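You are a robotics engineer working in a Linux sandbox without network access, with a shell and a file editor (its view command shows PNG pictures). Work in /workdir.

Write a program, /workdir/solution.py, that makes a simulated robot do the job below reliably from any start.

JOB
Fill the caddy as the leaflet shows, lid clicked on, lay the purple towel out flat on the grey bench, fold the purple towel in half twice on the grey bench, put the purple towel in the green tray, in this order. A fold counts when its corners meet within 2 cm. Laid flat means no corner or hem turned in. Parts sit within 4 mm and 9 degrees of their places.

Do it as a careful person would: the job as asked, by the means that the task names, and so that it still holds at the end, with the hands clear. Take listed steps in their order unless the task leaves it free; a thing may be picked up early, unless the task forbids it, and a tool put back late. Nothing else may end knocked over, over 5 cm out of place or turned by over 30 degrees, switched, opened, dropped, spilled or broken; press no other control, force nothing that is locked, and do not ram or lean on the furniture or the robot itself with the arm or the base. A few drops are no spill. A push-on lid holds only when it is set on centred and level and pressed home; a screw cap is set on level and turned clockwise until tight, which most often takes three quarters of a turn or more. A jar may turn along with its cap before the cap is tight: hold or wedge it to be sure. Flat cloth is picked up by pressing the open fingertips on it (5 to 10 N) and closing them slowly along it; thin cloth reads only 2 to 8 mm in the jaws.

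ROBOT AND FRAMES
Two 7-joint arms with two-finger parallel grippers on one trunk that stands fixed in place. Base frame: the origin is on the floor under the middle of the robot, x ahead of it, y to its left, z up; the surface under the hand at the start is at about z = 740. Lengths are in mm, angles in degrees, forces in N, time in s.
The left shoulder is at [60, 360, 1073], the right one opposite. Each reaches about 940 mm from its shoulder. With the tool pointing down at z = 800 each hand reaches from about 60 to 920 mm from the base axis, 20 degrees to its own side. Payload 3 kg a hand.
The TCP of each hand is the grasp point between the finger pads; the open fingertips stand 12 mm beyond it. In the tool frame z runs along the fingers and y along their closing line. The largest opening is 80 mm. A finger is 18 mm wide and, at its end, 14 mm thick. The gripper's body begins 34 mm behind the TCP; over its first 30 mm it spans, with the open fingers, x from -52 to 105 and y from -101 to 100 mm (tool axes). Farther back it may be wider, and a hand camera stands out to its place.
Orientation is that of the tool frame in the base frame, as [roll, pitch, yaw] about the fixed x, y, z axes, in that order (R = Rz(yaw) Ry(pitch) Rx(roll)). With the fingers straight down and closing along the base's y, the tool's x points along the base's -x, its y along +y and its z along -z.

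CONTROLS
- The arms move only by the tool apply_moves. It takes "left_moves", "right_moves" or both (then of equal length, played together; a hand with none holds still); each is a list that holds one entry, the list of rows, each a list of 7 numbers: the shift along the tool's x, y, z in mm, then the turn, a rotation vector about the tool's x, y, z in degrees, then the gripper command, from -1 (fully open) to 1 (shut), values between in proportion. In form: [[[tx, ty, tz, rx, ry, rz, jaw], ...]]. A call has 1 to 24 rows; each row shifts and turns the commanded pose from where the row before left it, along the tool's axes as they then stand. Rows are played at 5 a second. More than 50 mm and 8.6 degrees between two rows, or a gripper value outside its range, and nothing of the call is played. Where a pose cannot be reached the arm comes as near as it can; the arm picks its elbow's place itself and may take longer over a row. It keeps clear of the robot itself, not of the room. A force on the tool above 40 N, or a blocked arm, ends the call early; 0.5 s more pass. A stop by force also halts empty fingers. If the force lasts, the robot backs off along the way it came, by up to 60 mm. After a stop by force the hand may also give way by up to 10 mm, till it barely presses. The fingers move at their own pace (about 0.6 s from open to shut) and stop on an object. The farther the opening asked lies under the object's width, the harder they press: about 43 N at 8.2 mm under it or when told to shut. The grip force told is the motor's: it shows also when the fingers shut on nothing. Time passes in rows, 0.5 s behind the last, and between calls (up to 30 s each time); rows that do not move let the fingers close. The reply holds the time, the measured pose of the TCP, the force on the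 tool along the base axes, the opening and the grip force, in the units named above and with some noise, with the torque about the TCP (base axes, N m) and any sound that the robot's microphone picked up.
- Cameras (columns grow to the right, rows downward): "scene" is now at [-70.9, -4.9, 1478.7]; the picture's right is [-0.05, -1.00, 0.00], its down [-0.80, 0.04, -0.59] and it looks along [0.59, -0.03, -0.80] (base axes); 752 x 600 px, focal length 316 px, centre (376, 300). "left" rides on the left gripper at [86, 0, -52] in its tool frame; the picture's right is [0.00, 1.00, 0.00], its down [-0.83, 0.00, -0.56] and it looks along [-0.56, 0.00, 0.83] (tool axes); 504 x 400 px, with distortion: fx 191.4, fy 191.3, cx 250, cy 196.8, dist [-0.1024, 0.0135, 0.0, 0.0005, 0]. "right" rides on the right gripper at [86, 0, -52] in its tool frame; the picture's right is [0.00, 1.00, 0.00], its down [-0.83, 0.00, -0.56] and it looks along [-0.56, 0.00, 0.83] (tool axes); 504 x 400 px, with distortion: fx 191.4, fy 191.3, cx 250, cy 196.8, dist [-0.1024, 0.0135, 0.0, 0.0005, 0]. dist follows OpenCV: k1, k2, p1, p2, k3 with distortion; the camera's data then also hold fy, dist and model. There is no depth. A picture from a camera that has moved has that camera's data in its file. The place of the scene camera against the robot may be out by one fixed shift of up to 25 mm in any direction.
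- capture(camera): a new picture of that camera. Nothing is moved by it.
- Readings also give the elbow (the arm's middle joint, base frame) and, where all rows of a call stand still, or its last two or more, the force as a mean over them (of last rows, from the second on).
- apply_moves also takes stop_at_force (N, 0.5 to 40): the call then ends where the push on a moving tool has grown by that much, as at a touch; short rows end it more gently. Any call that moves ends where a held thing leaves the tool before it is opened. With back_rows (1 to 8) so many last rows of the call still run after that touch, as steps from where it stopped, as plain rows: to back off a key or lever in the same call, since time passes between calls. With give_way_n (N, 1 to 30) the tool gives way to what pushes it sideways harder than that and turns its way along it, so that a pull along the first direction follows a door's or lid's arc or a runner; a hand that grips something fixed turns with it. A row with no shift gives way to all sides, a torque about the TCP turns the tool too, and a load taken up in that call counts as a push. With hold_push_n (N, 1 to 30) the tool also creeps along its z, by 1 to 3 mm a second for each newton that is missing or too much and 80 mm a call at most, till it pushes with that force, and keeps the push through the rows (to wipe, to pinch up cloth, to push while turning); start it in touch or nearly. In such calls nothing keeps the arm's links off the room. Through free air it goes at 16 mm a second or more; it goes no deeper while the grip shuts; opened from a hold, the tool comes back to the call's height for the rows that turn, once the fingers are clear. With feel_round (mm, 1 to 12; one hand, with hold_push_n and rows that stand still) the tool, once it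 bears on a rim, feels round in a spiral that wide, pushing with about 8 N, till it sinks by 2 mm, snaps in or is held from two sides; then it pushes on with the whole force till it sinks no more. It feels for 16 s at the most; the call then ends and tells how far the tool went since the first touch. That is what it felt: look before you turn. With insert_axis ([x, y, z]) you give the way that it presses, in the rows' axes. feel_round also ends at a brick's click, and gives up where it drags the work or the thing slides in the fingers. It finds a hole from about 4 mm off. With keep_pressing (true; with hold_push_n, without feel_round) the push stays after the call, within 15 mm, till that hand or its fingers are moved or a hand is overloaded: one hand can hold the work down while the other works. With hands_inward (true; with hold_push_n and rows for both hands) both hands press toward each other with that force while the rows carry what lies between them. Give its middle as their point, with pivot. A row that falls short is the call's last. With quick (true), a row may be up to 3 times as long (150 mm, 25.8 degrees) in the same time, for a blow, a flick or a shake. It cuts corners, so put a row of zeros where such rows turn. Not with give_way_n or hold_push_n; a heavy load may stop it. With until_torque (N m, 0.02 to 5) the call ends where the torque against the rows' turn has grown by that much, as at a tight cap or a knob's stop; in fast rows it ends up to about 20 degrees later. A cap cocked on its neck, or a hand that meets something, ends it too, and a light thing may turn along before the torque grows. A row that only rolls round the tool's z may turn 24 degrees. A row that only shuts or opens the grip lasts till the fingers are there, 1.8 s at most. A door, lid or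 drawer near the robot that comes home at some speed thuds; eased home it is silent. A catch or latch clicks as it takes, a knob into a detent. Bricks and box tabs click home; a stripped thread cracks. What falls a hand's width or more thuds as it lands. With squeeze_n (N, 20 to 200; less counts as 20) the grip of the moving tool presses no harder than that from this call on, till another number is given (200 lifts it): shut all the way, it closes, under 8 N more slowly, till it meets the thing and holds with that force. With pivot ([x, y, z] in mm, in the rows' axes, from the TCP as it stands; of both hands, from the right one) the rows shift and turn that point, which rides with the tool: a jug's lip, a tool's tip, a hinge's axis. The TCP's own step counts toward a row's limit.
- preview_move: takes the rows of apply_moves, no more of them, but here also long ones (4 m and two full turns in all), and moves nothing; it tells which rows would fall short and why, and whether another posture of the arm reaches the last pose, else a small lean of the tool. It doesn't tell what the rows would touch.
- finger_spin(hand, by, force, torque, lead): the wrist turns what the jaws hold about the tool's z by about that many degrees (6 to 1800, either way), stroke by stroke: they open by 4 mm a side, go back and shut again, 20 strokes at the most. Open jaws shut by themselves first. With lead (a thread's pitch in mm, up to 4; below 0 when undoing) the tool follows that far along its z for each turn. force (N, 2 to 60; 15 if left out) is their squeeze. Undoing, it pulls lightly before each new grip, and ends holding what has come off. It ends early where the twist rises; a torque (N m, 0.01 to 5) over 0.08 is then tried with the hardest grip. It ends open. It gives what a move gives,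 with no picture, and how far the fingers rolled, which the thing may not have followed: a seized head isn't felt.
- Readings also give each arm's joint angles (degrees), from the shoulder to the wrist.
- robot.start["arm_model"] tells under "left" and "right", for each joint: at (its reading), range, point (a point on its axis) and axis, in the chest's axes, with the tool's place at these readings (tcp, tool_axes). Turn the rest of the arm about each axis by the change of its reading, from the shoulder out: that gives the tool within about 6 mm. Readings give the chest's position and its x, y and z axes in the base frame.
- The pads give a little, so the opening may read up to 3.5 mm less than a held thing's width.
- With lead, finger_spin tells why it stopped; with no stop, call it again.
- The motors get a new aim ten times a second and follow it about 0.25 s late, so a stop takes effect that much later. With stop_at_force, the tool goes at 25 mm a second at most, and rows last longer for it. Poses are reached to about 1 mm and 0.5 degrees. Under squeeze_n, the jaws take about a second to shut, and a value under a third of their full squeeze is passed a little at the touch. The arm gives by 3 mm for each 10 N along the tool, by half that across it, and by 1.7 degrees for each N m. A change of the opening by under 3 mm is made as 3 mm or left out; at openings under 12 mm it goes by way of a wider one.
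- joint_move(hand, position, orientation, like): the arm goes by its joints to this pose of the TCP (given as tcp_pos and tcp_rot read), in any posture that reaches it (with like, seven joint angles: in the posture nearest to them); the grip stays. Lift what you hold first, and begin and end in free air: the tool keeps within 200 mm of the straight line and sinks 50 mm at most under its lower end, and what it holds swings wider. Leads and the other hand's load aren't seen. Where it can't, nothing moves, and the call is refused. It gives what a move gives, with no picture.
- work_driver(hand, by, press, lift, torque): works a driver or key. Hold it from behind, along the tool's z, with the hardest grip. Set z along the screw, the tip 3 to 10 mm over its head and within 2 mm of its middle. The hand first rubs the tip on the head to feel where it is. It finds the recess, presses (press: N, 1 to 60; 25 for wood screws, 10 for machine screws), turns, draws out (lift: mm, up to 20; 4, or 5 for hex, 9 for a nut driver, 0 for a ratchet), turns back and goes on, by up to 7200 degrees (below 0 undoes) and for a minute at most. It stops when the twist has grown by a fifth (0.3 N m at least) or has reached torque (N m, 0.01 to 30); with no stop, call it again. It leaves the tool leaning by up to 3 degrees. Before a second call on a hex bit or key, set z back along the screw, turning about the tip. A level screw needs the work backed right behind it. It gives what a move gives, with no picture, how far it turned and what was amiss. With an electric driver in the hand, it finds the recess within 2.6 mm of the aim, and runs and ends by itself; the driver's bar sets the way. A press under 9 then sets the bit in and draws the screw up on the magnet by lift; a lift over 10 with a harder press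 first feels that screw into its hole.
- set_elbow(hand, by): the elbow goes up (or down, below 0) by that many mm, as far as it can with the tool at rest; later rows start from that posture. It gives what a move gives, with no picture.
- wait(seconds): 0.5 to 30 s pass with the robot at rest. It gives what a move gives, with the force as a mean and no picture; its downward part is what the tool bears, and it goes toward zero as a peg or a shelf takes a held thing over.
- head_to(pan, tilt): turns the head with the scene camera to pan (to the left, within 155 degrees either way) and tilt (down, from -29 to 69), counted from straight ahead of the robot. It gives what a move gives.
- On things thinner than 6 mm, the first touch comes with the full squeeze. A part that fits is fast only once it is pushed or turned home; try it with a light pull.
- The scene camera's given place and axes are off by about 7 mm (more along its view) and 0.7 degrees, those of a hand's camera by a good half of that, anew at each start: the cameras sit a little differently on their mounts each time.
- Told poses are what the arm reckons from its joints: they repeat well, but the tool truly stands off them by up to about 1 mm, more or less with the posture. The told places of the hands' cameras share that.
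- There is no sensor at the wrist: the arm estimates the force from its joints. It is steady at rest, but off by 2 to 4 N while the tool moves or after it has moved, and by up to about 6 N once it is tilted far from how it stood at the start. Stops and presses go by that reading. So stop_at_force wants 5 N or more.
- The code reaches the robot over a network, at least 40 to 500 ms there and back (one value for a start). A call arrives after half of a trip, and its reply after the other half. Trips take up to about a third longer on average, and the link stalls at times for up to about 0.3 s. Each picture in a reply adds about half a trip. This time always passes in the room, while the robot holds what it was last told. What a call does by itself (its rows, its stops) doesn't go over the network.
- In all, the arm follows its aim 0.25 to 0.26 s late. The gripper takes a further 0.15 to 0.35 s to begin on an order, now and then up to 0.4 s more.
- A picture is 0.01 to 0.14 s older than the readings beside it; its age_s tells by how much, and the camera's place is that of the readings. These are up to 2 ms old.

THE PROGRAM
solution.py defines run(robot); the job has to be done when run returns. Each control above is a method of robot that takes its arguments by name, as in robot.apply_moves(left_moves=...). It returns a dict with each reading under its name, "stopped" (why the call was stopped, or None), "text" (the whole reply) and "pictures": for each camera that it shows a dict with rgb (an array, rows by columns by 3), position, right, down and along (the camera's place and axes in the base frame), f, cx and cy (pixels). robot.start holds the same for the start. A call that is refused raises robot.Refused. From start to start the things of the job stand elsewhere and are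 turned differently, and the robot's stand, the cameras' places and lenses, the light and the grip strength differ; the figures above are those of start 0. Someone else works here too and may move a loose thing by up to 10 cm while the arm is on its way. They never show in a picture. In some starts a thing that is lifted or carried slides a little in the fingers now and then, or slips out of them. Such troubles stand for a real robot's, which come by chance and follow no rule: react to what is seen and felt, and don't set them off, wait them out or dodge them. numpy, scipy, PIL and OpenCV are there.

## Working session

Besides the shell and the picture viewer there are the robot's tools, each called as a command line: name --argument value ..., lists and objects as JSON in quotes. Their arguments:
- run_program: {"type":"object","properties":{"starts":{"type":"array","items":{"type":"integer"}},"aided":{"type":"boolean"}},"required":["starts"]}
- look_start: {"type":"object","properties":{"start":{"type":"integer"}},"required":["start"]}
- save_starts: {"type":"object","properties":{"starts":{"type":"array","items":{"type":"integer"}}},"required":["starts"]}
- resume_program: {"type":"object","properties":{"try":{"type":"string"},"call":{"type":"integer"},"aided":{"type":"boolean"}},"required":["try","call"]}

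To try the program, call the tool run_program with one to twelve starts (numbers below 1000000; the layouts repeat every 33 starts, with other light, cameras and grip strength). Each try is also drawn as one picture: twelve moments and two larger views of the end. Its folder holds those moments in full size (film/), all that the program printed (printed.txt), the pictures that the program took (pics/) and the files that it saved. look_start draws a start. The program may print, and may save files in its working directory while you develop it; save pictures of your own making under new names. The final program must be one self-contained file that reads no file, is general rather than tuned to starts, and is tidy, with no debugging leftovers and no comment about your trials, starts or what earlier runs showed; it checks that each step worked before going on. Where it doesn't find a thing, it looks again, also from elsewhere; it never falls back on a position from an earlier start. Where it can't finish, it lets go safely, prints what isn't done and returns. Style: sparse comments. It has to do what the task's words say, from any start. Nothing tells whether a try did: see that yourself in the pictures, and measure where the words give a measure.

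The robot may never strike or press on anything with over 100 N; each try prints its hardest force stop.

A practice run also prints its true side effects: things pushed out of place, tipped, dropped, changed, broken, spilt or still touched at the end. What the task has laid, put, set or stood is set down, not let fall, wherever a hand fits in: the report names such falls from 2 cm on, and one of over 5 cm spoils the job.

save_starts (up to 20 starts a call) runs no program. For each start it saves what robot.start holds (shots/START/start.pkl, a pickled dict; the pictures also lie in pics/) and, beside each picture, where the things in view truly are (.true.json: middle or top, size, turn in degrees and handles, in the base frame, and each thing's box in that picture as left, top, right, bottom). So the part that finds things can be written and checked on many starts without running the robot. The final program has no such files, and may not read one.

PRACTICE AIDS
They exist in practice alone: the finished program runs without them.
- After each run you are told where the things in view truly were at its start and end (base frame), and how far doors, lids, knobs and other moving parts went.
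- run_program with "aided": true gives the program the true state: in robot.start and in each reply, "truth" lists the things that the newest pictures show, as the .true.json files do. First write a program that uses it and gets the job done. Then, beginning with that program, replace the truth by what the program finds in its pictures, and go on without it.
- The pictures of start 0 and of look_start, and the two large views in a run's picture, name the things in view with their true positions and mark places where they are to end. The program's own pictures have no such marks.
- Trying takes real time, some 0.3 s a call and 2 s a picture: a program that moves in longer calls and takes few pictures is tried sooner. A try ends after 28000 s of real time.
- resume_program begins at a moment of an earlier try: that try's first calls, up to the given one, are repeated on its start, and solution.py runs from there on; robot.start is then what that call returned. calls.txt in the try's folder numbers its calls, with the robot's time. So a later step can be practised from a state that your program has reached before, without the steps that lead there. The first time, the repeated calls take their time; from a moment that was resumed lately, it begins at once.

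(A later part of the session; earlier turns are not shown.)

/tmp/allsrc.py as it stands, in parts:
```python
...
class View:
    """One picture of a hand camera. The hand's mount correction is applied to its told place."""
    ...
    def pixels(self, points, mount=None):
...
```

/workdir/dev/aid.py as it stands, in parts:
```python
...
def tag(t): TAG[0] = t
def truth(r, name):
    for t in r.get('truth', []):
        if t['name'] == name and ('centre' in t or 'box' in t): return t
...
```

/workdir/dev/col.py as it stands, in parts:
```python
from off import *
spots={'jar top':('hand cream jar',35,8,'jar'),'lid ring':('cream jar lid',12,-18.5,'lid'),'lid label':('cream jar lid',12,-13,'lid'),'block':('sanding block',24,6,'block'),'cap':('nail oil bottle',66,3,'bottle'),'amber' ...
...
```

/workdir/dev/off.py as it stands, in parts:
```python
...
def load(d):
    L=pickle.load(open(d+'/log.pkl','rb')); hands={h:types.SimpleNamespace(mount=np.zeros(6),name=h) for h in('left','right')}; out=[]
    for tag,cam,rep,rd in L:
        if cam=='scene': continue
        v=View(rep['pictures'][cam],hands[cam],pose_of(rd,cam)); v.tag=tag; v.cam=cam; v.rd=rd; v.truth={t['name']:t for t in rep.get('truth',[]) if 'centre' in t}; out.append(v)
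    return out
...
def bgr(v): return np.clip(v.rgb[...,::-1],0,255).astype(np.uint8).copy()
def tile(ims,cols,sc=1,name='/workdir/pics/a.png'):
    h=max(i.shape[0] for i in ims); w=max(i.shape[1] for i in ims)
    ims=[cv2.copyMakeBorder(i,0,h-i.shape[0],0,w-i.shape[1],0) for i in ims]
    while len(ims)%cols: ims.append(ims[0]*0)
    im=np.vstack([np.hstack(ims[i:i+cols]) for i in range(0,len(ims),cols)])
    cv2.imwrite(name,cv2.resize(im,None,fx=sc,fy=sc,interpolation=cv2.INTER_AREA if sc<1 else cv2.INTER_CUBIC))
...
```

View /workdir/pics/a.png

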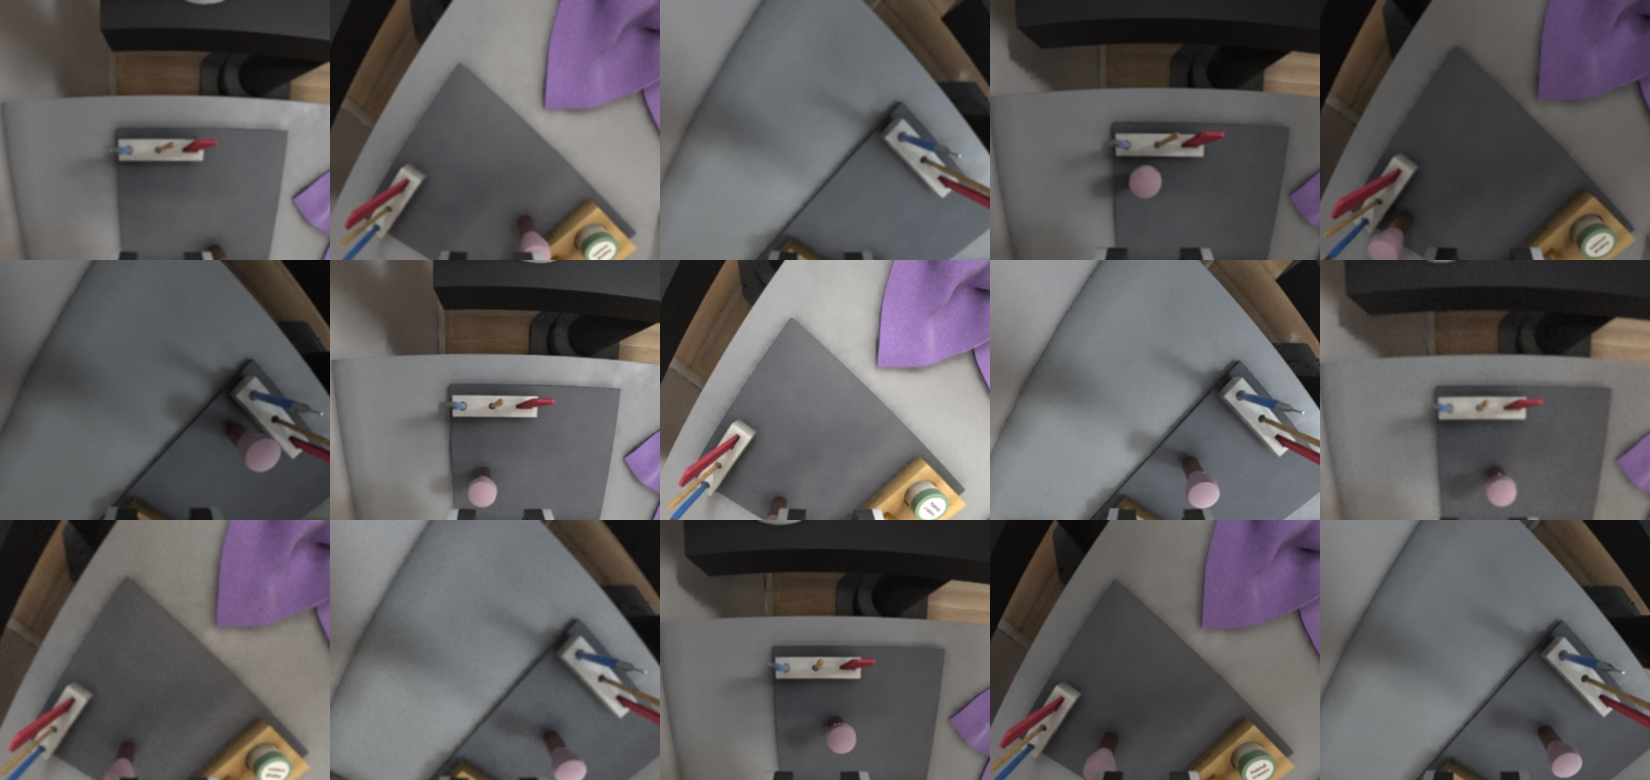

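```bash
cd /workdir/dev && cat > col2.py <<'E'
from off import *
def wb(self):
    p=self.rgb[:260:4,::4].reshape(-1,3)+1; lp=np.log(p); c=lp-lp.mean(1,keepdims=True)
    m=np.zeros(3)
    for s in (.25,.12,.07):
        w=np.exp(-((c-m)**2).sum(1)/s**2)*(p.mean(1)>25); m=w@c/w.sum()
    return np.exp(-m).astype(np.float32)
if len(sys.argv)>1: View.white_balance=wb
exec(open('col.py').read().split('ims=[]')[0].replace('from off import *',''))
E
python3 col2.py wb; cat > ov2.py <<'E'
from off import *
ims=[]
for d,tags in (('018_start20',['stick hover','stick lifted','file hover','file lifted','pen hover','pen lifted']),('018_start17',['stick above','stick left','file above','file left','pen above','pen left'])):
    for v in load('/workdir/runs/'+d):
        if v.tag in tags:
            n={'stick':'cuticle stick','file':'nail file','pen':'dotting pen'}[v.tag.split()[0]]
            c=v.pixels(np.array(v.truth[n]['centre'])); S=3.2; o=c-[42,55]
            ims.append(cv2.warpAffine(np.clip(bgr(v)*1.4,0,255).astype(np.uint8),np.array([[S,0,-o[0]*S],[0,S,-o[1]*S]],float),(270,350),flags=cv2.INTER_CUBIC))
tile(ims,6,1)
E
python3 ov2.py
```

```text
jar top 35 [22.6 23.7 25.5 40.2 64.9] [ 4.8  7.6 15.1 17.1 18. ] [ 65.1  69.9  85.3  97.7 103.6]
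lid ring 35 [107.5 109.3 115.4 126.3 129.2] [ 9.8 11.6 12.7 18.5 20.7] [29.  33.  51.5 58.8 66.5]
lid label 35 [ 44.1  45.9  60.3  94.  162.4] [ 2.9  4.3  6.3  9.  15.5] [ 41.7  60.8  78.8  92.4 101.9]
block 35 [134.7 136.4 144.7 147.4 148.3] [25.1 25.5 26.8 28.  29.1] [30.2 41.2 61.4 77.2 85.2]
cap 31 [-41.1  32.7  50.9  75.5 101. ] [ 1.3  1.7  3.6 32.6 69.7] [19.5 40.9 75.1 88.2 99.4]
amber 33 [-12.9  27.8  37.5  40.5 228.6] [ 0.3 25.4 57.  62.8 67.7] [22.4 36.7 54.5 64.2 78.1]
brush 27 [-30.6 -27.9 -22.5 -15.5  -6.3] [14.2 14.8 15.6 18.1 20.3] [40.5 43.  64.5 71.6 73. ]
caddy 12 [35.2 35.8 36.6 37.  37.8] [42.4 42.8 45.8 47.8 49.5] [50.1 55.3 72.8 77.3 82.8]
```

View /workdir/pics/a.png

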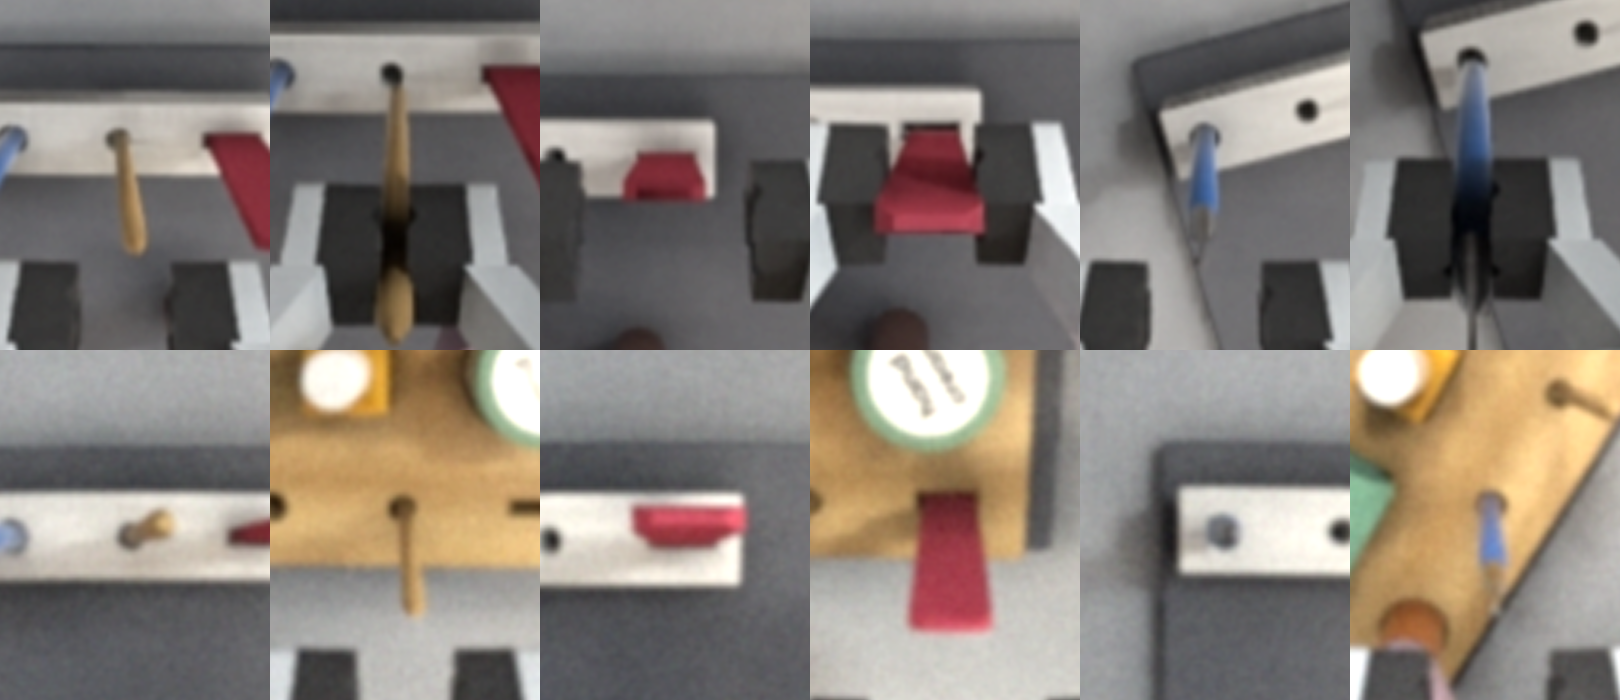

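```bash
cd /workdir; ls; wc -l src/*.py dev/*.py; nproc; free -g
```

```text
dev
pics
runs
shots
solution.py
src
start0
tab.py
truth.pkl
  191 src/10_core.py
   96 src/20_rig.py
   67 src/30_view.py
  112 src/40_room.py
   47 src/50_parts.py
   45 dev/aid.py
   22 dev/c0.py
   92 dev/c1.py
   57 dev/cal1.py
   14 dev/cam.py
   17 dev/col.py
    9 dev/col2.py
   24 dev/e1.py
   50 dev/e2.py
   22 dev/e3.py
   25 dev/e4.py
   11 dev/felt.py
   11 dev/k1.py
   14 dev/k2.py
   17 dev/kin.py
   12 dev/last.py
   57 dev/lib0.py
   90 dev/lib1.py
   12 dev/mont.py
   25 dev/off.py
   22 dev/ov1.py
    9 dev/ov2.py
    9 dev/sh2.py
   22 dev/show.py
   23 dev/t1.py
   34 dev/t2.py
   24 dev/t3.py
   33 dev/t4.py
   36 dev/t5.py
  107 dev/tw.py
 1458 total
2
               total        used        free      shared  buff/cache   available
Mem:               3           0           3           0           0           3
Swap:              0           0           0
```

```bash
cd /workdir; cat src/10_core.py src/20_rig.py
```

```text
"""Fills the manicure caddy, then spreads, folds and puts away the purple towel. Lengths in mm, angles in degrees."""
import itertools

import cv2
import numpy as np
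from scipy import ndimage
from scipy.spatial.transform import Rotation

BENCH = 740.0
UP = np.array([0.0, 0.0, 1.0])
TIP = 12.0


class Trouble(Exception):
    """A step cannot be finished."""


def say(*words):
    print(*words, flush=True)


# ---------------------------------------------------------------- geometry

def vec(*parts):
    return np.hstack(parts).astype(float)


def norm(v):
    return float(np.linalg.norm(v))


def unit(v):
    v = np.asarray(v, float)
    return v / max(norm(v), 1e-9)


def across(v):
    return np.array([-v[1], v[0]])


def heading(v):
    return float(np.degrees(np.arctan2(v[1], v[0])))


def toward(angle):
    return np.array([np.cos(np.radians(angle)), np.sin(np.radians(angle))])


def wrap(angle, period=360.0):
    return (angle + period / 2) % period - period / 2


def turn(rotvec):
    return cv2.Rodrigues(np.radians(np.asarray(rotvec, float)))[0]


def turn_of(R):
    return Rotation.from_matrix(R).as_rotvec(degrees=True)


def yawed(angle):
    return turn([0, 0, angle])


def down(yaw, pitch=0.0, roll=0.0):
    """Tool pointing down with its camera looking towards yaw; pitch lifts the camera's side."""
    return yawed(yaw) @ np.diag([-1.0, 1.0, -1.0]) @ turn([0, pitch, 0]) @ turn([roll, 0, 0])


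class Pose:
    def __init__(self, p, R=None):
        self.p = np.array(p, float)
        self.R = np.eye(3) if R is None else np.array(R, float)

    def __mul__(self, other):
        return Pose(self.p + self.R @ other.p, self.R @ other.R)

    def __call__(self, points):
        return np.asarray(points, float) @ self.R.T + self.p

    def inv(self):
        return Pose(-self.R.T @ self.p, self.R.T)

    def shifted(self, by):
        return Pose(self.p + by, self.R)

    def at_height(self, z):
        return Pose(vec(self.p[:2], z), self.R)

    def nudged(self, step):
        return Pose(self.p + step[:3], turn(step[3:]) @ self.R)

    def offset_to(self, other):
        return vec(other.p - self.p, turn_of(other.R @ self.R.T))

    def steps_to(self, other, n):
        whole = self.offset_to(other)
        return [self.nudged(whole * (i + 1) / n) for i in range(n)]

    def count_to(self, other, mm, degrees):
        whole = self.offset_to(other)
        return int(max(1, np.ceil(norm(whole[:3]) / mm), np.ceil(norm(whole[3:]) / degrees)))

    @property
    def tilt(self):
        return float(np.degrees(np.arccos(np.clip(self.R[2, 2], -1, 1))))


# ---------------------------------------------------------------- arms

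class Chain:
    """Kinematics of one arm, for choosing postures and foreseeing where its elbow goes."""

    def __init__(self, model, chest):
        self.zero = np.array(model["at"], float)
        self.limits = np.array(model["range"], float)
        self.points = np.array(model["point"], float) + chest
        self.axes = np.array([unit(a) for a in model["axis"]])
        self.tool = Pose(np.array(model["tcp"]) + chest, Rotation.from_matrix(np.array(model["tool_axes"]).T).as_matrix())
        self.shoulder = self.points[0]
        self.side = np.sign(self.shoulder[1])

    def forward(self, q):
        R, t = np.eye(3), np.zeros(3)
        points, axes = np.empty((7, 3)), np.empty((7, 3))
        for i in range(7):
            points[i], axes[i] = R @ self.points[i] + t, R @ self.axes[i]
            step = turn(axes[i] * (q[i] - self.zero[i]))
            R, t = step @ R, step @ (t - points[i]) + points[i]
        return Pose(t, R) * self.tool, points, axes

    def converge(self, q, goal, inward=None, rounds=2):
        """Smallest joint change to a pose; with inward, the elbow also stands that far in from the arm's plane."""
        q = np.array(q, float)
        side = vec(-self.side * across(unit(goal.p[:2] - self.shoulder[:2])), 0)
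        for _ in range(rounds):
            tool, points, axes = self.forward(q)
            error = tool.offset_to(goal)
            jacobian = np.vstack([np.radians(np.cross(axes, tool.p - points).T), axes.T])
            if inward is not None:
                row = np.radians(np.cross(axes, points[3] - points) @ side) * (np.arange(7) < 3)
                jacobian = np.vstack([jacobian, row])
                error = vec(error, inward - (points[3] - self.shoulder) @ side)
            if norm(error) < 0.05:
                break
            step = jacobian.T @ np.linalg.solve(jacobian @ jacobian.T + 1e-3 * np.eye(len(error)), error)
            q += step * min(1.0, 25 / np.abs(step).max())
        return q, norm(error)

    def posture(self, goal, inward):
        reach = goal.p[:2] - self.shoulder[:2]
        bearing = heading(reach)
        facing = heading(np.cross(goal.R[:, 1], UP))
        lean = np.clip((norm(reach) - 450) / 5, -30, 50)
        swing = np.degrees(np.arcsin(min(inward / 330, 1)))
        sense = np.sign(self.axes[0, 2])
        roll = (-self.side * -1 * (facing - bearing) + 209) % 360 - 209
        first = np.degrees(np.arctan2(swing, lean)) if swing else 0.0
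        seeds = [[sense * bearing, lean, 0, 130, 0, 45, roll]]
        if swing:
            fold = wrap(first, 180)
            seeds.insert(0, [sense * bearing + fold, np.hypot(lean, swing) * (1 if abs(first) <= 90 else -1), -fold, 130, 0, 45, roll])
        found = []
        for seed in seeds:
            q, error = self.converge(seed, goal, inward, 14)
            q[6] = (q[6] + 225) % 360 - 225
            if error < 0.5 and self.slack(q) > 0:
                found.append(q)
        return max(found, key=self.slack) if found else None

    def slack(self, q):
        return float(np.minimum(q - self.limits[:, 0], self.limits[:, 1] - q).min())

    def follow(self, q, poses):
        """The postures passed through on straight moves to these poses; None where that fails."""
        here, passed = self.forward(q)[0], [np.array(q, float)]
        for pose in poses:
            for step in here.steps_to(pose, here.count_to(pose, 40, 15)):
                q, error = self.converge(q, step, rounds=3)
                if error > 3:
                    return None
                passed.append(q)
            here = pose
        return passed

    def outermost(self, q):
        """The least y that the arm's links take up."""
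        _, points, axes = self.forward(q)
        elbow = points[3, 1] - 75 * abs(axes[3, 1]) - 60
        wrist = points[4, 1] - 70 * abs(axes[5, 1]) - 55
        return min(elbow, wrist, points[6, 1] - 60)


class Hand:
    def __init__(self, rig, name):
        self.rig, self.name = rig, name
        self.chain = rig.chains[name]
        self.aim = self.pose
        self.opening = 80.0 if self.gap > 78 else self.gap if self.grip < 5 else 0.0
        self.mount = np.zeros(6)

    def reading(self, key):
        return np.array(self.rig.state[f"{self.name}_{key}"], float)

    @property
    def pose(self):
        return Pose(self.reading("tcp_pos"), Rotation.from_euler("xyz", self.reading("tcp_rot"), degrees=True).as_matrix())

    @property
    def gap(self):
        return float(self.reading("finger_gap"))

    @property
    def grip(self):
        return float(self.reading("grasp_force"))

    @property
    def force(self):
        return self.reading("wrist_force")

    @property
    def joints(self):
        return self.reading("joint angles")

    def move(self, *stations, **options):
        return self.rig.move({self: stations}, **options)

    def jaws(self, *openings, **options):
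        return self.rig.move({self: [(self.aim, opening) for opening in openings]}, **options)

    def settle(self, goal, within=0.6):
        """Works off what friction in the joints leaves of a move."""
        for _ in range(4):
            error = self.pose.offset_to(goal)
            if norm(error[:2]) < within and abs(error[2]) < 2 * within and norm(error[3:]) < within:
                break
            self.move(self.aim.nudged(0.6 * error))

    def look(self):
        return View(self.rig.call("capture", camera=self.name)["pictures"][self.name], self, self.pose)

    def swing(self, goal, like):
        rotation = Rotation.from_matrix(goal.R).as_euler("xyz", degrees=True)
        reply = self.rig.call("joint_move", hand=self.name, position=goal.p.tolist(), orientation=rotation.tolist(), like=like.tolist())
        self.aim = self.pose if reply["stopped"] else goal
        return reply


class Rig:
    def __init__(self, robot):
        self.robot, self.state = robot, robot.start
        chest = np.array(self.state["chest position"], float)
        self.chains = {name: Chain(self.state["arm_model"][name], chest) for name in ("left", "right")}
        self.left, self.right = Hand(self, "left"), Hand(self, "right")

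    def call(self, control, **arguments):
        reply = getattr(self.robot, control)(**arguments)
        if "left_tcp_pos" in reply:
            self.state = reply
        return reply

    def move(self, ways, mm=45.0, degrees=8.0, **options):
        """Leads hands through stations in step; a station is a pose, or a pose and an opening."""
        plans = {hand: [(hand.aim, hand.opening)] for hand in ways}
        for stations in zip(*ways.values()):
            goals = [s if isinstance(s, tuple) else (s, plans[hand][-1][1]) for hand, s in zip(ways, stations)]
            count = max(plans[hand][-1][0].count_to(goal[0], mm, degrees) for hand, goal in zip(ways, goals))
            for plan, (pose, opening) in zip(plans.values(), goals):
                plan += zip(plan[-1][0].steps_to(pose, count), np.linspace(plan[-1][1], opening, count + 1)[1:])
        heard = ""
        for first in range(0, len(plan) - 1, 24):
            rows = {}
            for hand, plan in plans.items():
                part = plan[first:first + 25]
                steps = [(before.inv() * after, opening) for (before, _), (after, opening) in zip(part, part[1:])]
                rows[f"{hand.name}_moves"] = [[vec(s.p, turn_of(s.R), np.clip(1 - opening / 40, -1, 1)).round(4).tolist() for s, opening in steps]]
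                hand.aim, hand.opening = part[-1]
            reply = self.call("apply_moves", **rows, **options)
            heard += reply["text"]
            for hand in ways:
                if reply["stopped"]:
                    hand.aim = hand.pose
                elif "hold_push_n" in options:
                    hand.aim = Pose(hand.pose([0, 0, 0.3 * options["hold_push_n"]]), hand.aim.R)
            if reply["stopped"]:
                break
        return dict(reply, text=heard)
```

```bash
cd /workdir; cat src/30_view.py src/40_room.py src/50_parts.py
```

```text
# ---------------------------------------------------------------- pictures

class View:
    """One picture of a hand camera. The hand's mount correction is applied to its told place."""

    def __init__(self, picture, hand, tool):
        self.hand, self.tool = hand, tool
        self.told = Pose(picture["position"], Rotation.from_matrix(np.array([picture[k] for k in ("right", "down", "along")]).T).as_matrix())
        self.matrix = np.array([[picture["f"], 0, picture["cx"]], [0, picture.get("fy", picture["f"]), picture["cy"]], [0, 0, 1]], float)
        self.dist = np.array(picture.get("dist", np.zeros(5)), float)
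        self.rgb = cv2.GaussianBlur(picture["rgb"].astype(np.float32), (0, 0), 0.6)
        self.rgb *= self.white_balance()
        hsv = cv2.cvtColor(self.rgb / 255, cv2.COLOR_RGB2HSV)
        self.hue, self.sat, self.val = hsv[..., 0], hsv[..., 1], hsv[..., 2]

    def white_balance(self):
        shell = np.median(self.rgb[-35:, 120:-120].reshape(-1, 3), axis=0) + 1
        return np.clip(shell.mean() / shell, 0.8, 1.25).astype(np.float32)

    def camera(self, mount=None):
        mount = self.hand.mount if mount is None else mount
        return self.told * Pose(mount[:3], turn(mount[3:]))

    def pixels(self, points, mount=None):
        local = self.camera(mount).inv()(points)
        x, y = (np.clip(local[..., i] / np.maximum(local[..., 2], 1), -2.5, 2.5) for i in (0, 1))
        k1, k2, p1, p2, k3 = self.dist
        r = x * x + y * y
        gain = 1 + r * (k1 + r * (k2 + r * k3))
        x, y = x * gain + 2 * p1 * x * y + p2 * (r + 2 * x * x), y * gain + p1 * (r + 2 * y * y) + 2 * p2 * x * y
        return np.stack([x, y], -1) * self.matrix.diagonal()[:2] + self.matrix[:2, 2]

    def on_level(self, pixels, z):
        flat = cv2.undistortPointsIter(np.asarray(pixels, float).reshape(-1, 1, 2), self.matrix, self.dist, None, None, (3, 30, 1e-4))[:, 0]
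        camera = self.camera()
        rays = np.c_[flat, np.ones(len(flat))] @ camera.R.T
        return (camera.p + rays * ((z - camera.p[2]) / np.minimum(rays[:, 2:], -0.05)))[:, :2]

    def sample(self, image, pixels, border=cv2.BORDER_CONSTANT):
        pixels = np.asarray(pixels, np.float32)
        return cv2.remap(np.asarray(image, np.float32), pixels[..., 0], pixels[..., 1], cv2.INTER_LINEAR, borderMode=border)

    def shows(self, points):
        """Which points are in the picture and clear of the gripper."""
        pixels, size = self.pixels(points), np.array(self.val.shape[::-1])
        finger_line = self.pixels(self.tool([12, 0, TIP]))[1] - 4
        return np.all((pixels > 3) & (pixels < size - 4), axis=-1) & (pixels[..., 1] < finger_line)

    def coloured(self, hue, spread, sat=0.25, val=0.08):
        return (np.abs(wrap(self.hue - hue)) < spread) & (self.sat > sat) & (self.val > val)


def blobs(mask, least):
    labels, count = ndimage.label(mask)
    sizes = np.bincount(labels.ravel(), minlength=count + 1)
    return [labels == i for i in np.argsort(-sizes) if i and sizes[i] >= least]


def outline(mask):
    contours = cv2.findContours(mask.astype(np.uint8), cv2.RETR_EXTERNAL, cv2.CHAIN_APPROX_NONE)[0]
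    return max(contours, key=len)[:, 0].astype(float)


def area(polygon):
    return float(cv2.contourArea(np.asarray(polygon, np.float32)))


# ---------------------------------------------------------------- keeping clear

def ring(radius, z, count=32):
    angles = np.arange(count) * 2 * np.pi / count
    return np.c_[radius * np.cos(angles), radius * np.sin(angles), np.full(count, z)]


def lathe(*profile):
    return np.vstack([ring(radius, z) for z, radius in profile])


def cuboid(half_x, half_y, low, high):
    return np.array([[x, y, z] for z in (low, high) for x, y in ((half_x, half_y), (-half_x, half_y), (-half_x, -half_y), (half_x, -half_y))], float)


def lattice(*spans, step=7.0):
    axes = [np.linspace(low, high, int(np.ceil(abs(high - low) / step)) + 1) for low, high in spans]
    return np.stack(np.meshgrid(*axes), -1).reshape(-1, len(spans))


GRIPPER_BODY = np.vstack([lattice((-24, 24), (-102, 102), (-34, -34)), lattice((-31, 31), (-102, 102), (-62, -62)),
                          lattice((-54, -26), (-20, 20), (-44, -44)), lattice((70, 110), (-20, 20), (-43, -43)),
                          lattice((30, 112), (-20, 20), (-68, -68)), lattice((-54, -54), (-20, 20), (-90, -50)), ring(52, -100), ring(60, -150)])
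TAME = 40.0


def gripper_points(opening):
    finger = np.vstack([lattice((-w, w), (0, thick), (z, z), step=5) for z, w, thick in ((TIP, 9, 14), (-8, 11, 17), (-28, 13, 26))])
    finger[:, 1] += opening / 2
    return np.vstack([finger, finger * [1, -1, 1], GRIPPER_BODY])


class Prism:
    """The space under some points."""

    def __init__(self, points):
        self.hull = cv2.convexHull(np.asarray(points, np.float32)[:, :2].copy())[:, 0].astype(float)
        self.top = float(np.max(np.asarray(points)[:, 2]))
        self.centre = self.hull.mean(0)
        sides = [unit(across(a - b)) for a, b in zip(self.hull, np.roll(self.hull, -1, 0))]
        self.normals = np.array(sides + [toward(angle) for angle in range(0, 360, 45)])
        self.offsets = (self.hull @ self.normals.T).max(0)

    def aside(self, points):
        return (points[:, :2] @ self.normals.T - self.offsets).max(1)

    def distance(self, points):
        return float(np.maximum(self.aside(points), points[:, 2] - self.top).min())


class Room:
    """What is known to stand about, and ways for the hands that keep clear of it."""

    def __init__(self, rig):
        self.rig = rig
        self.wall = -540.0
        self.floors, self.things = {}, {}

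    def obstacles(self, but=()):
        return [prism for name, prisms in self.things.items() if name not in but for prism in prisms]

    def clearance(self, points, but=()):
        if points[:, 2].min() < BENCH + 1 or any(floor.distance(points) < 1 for floor in self.floors.values()):
            return -1.0
        return min([points[:, 1].min() - self.wall - 4] + [prism.distance(points) for prism in self.obstacles(but)])

    def headroom(self, start, goal, body, margin, but=()):
        """The lowest height at which the tool can go from above one pose to above another."""
        way = [start] + start.steps_to(goal, start.count_to(goal, 12, 6))
        points = np.vstack([pose.at_height(0)(body) for pose in way])
        height = BENCH + margin - points[:, 2].min()
        for prism in self.obstacles(but) + list(self.floors.values()):
            over = points[prism.aside(points) < 10, 2]
            if len(over):
                height = max(height, prism.top + margin - over.min())
        return height

    def fits(self, hand, postures, twist):
        chain = hand.chain
        return postures is not None and all(chain.slack(q) > 1.5 and max(abs(q[2]), abs(q[4]) - 15) < twist
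                                            and (chain.side > 0 or chain.outermost(q) > self.wall + 8) for q in postures)

    def posture_for(self, hand, poses, twist=TAME):
        for inward in (0, 60, 120, 220):
            q = hand.chain.posture(poses[0], inward)
            if q is not None and self.fits(hand, hand.chain.follow(q, poses[1:]), twist):
                return q
        return None

    def travel(self, hand, goal, then=(), load=None, margin=25.0, but=(), mm=45.0):
        """Goes up, over and down to a pose, in a posture from which the poses in then can be reached."""
        body = gripper_points(hand.opening)
        body = body if load is None else np.vstack([body, load])
        height = self.headroom(hand.aim, goal, body, margin, but)
        way = [hand.aim.at_height(max(height, hand.aim.p[2])), goal.at_height(max(height, goal.p[2])), goal]
        if self.fits(hand, hand.chain.follow(hand.joints, way + list(then)), TAME):
            return hand.move(*way, mm=mm)
        for twist, extra in itertools.product((TAME, 180), (45, 15)):
            over = goal.at_height(max(height + extra, goal.p[2]))
            q = self.posture_for(hand, [over, goal, *then], twist)
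            if q is not None:
                break
        else:
            raise Trouble(f"the {hand.name} hand cannot reach {goal.p.round()}")
        replies = []
        if hand.aim.p[2] < height + extra:
            replies.append(hand.move(hand.aim.at_height(height + extra), mm=mm))
        replies.append(hand.swing(over, q))
        replies.append(hand.move(goal, mm=mm))
        return next((reply for reply in replies if reply["stopped"]), replies[-1])


# ---------------------------------------------------------------- the caddy and its parts

BOARD, CADDY_TOP, HOLDER_TOP = 748.0, 776.0, 770.0
CAMERA = np.array([86.0, 0.0, -52.0])
ANY_WAY = tuple(range(0, 360, 15))


class Part:
    """A part's frame stands on its foot and, once it is in place, lies like the caddy's."""

    def __init__(self, name, pieces, pocket, depth, grip, grasps, turns=ANY_WAY):
        self.name, self.pieces, self.depth, self.grip, self.grasps, self.turns = name, pieces, depth, grip, grasps, turns
        self.seat = vec(pocket, -depth)
        self.points = np.vstack(pieces)
        self.height = float(self.points[:, 2].max())
        self.pose = None

    def prisms(self):
        return [Prism(self.pose(piece)) for piece in self.pieces]


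def all_round(width):
    return [(yaw, 0, width) for yaw in ANY_WAY]


def caddy_parts():
    block_grasps = [(yaw, shift, 24) for yaw in (90, 270) for shift in (0, -18, 18)] + [(0, 0, 70), (180, 0, 70)]
    return [
        Part("jar", [lathe((0, 20), (26, 20)), lathe((26, 17.5), (35, 17.5))], (-20, 72), 12, 15, all_round(40)),
        Part("lid", [lathe((0, 21), (12, 21))], (-20, 72), -17, 2, all_round(42)),
        Part("block", [cuboid(12, 35, 0, 24)], (-20, -60), 12, 14, block_grasps, (0, 180)),
        Part("bottle", [cuboid(12.5, 12.5, 0, 36), lathe((40, 7.5), (66, 7.5))], (-20, 12), 12, 46, all_round(15), (0,)),
        Part("stick", [lathe((0, 2.5), (110, 2.5))], (28, 30), 24, 78, all_round(5)),
        Part("file", [cuboid(2, 9, 0, 110)], (28, 78), 24, 78, [(0, 0, 18), (180, 0, 18)], (0, 180)),
        Part("brush", [lathe((0, 11), (42, 11)), lathe((42, 12), (64, 17), (76, 14.5))], (28, -72), 12, 54, all_round(34)),
        Part("pen", [lathe((0, 4), (92, 4), (111, 1))], (28, -16), 24, 72, all_round(8)),
    ]


class Grasp:
    def __init__(self, part, yaw, shift, width, pitch):
        sag = TIP * np.cos(np.radians(pitch)) + 9 * abs(np.sin(np.radians(pitch)))
        self.tool = Pose([0, shift, part.grip + sag], down(yaw, pitch))
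        self.width, self.opening = width, min(80.0, width + 11)
        self.cost = 0.15 * abs(pitch) + 0.1 * abs(shift) + 4 * (width > 60)
```

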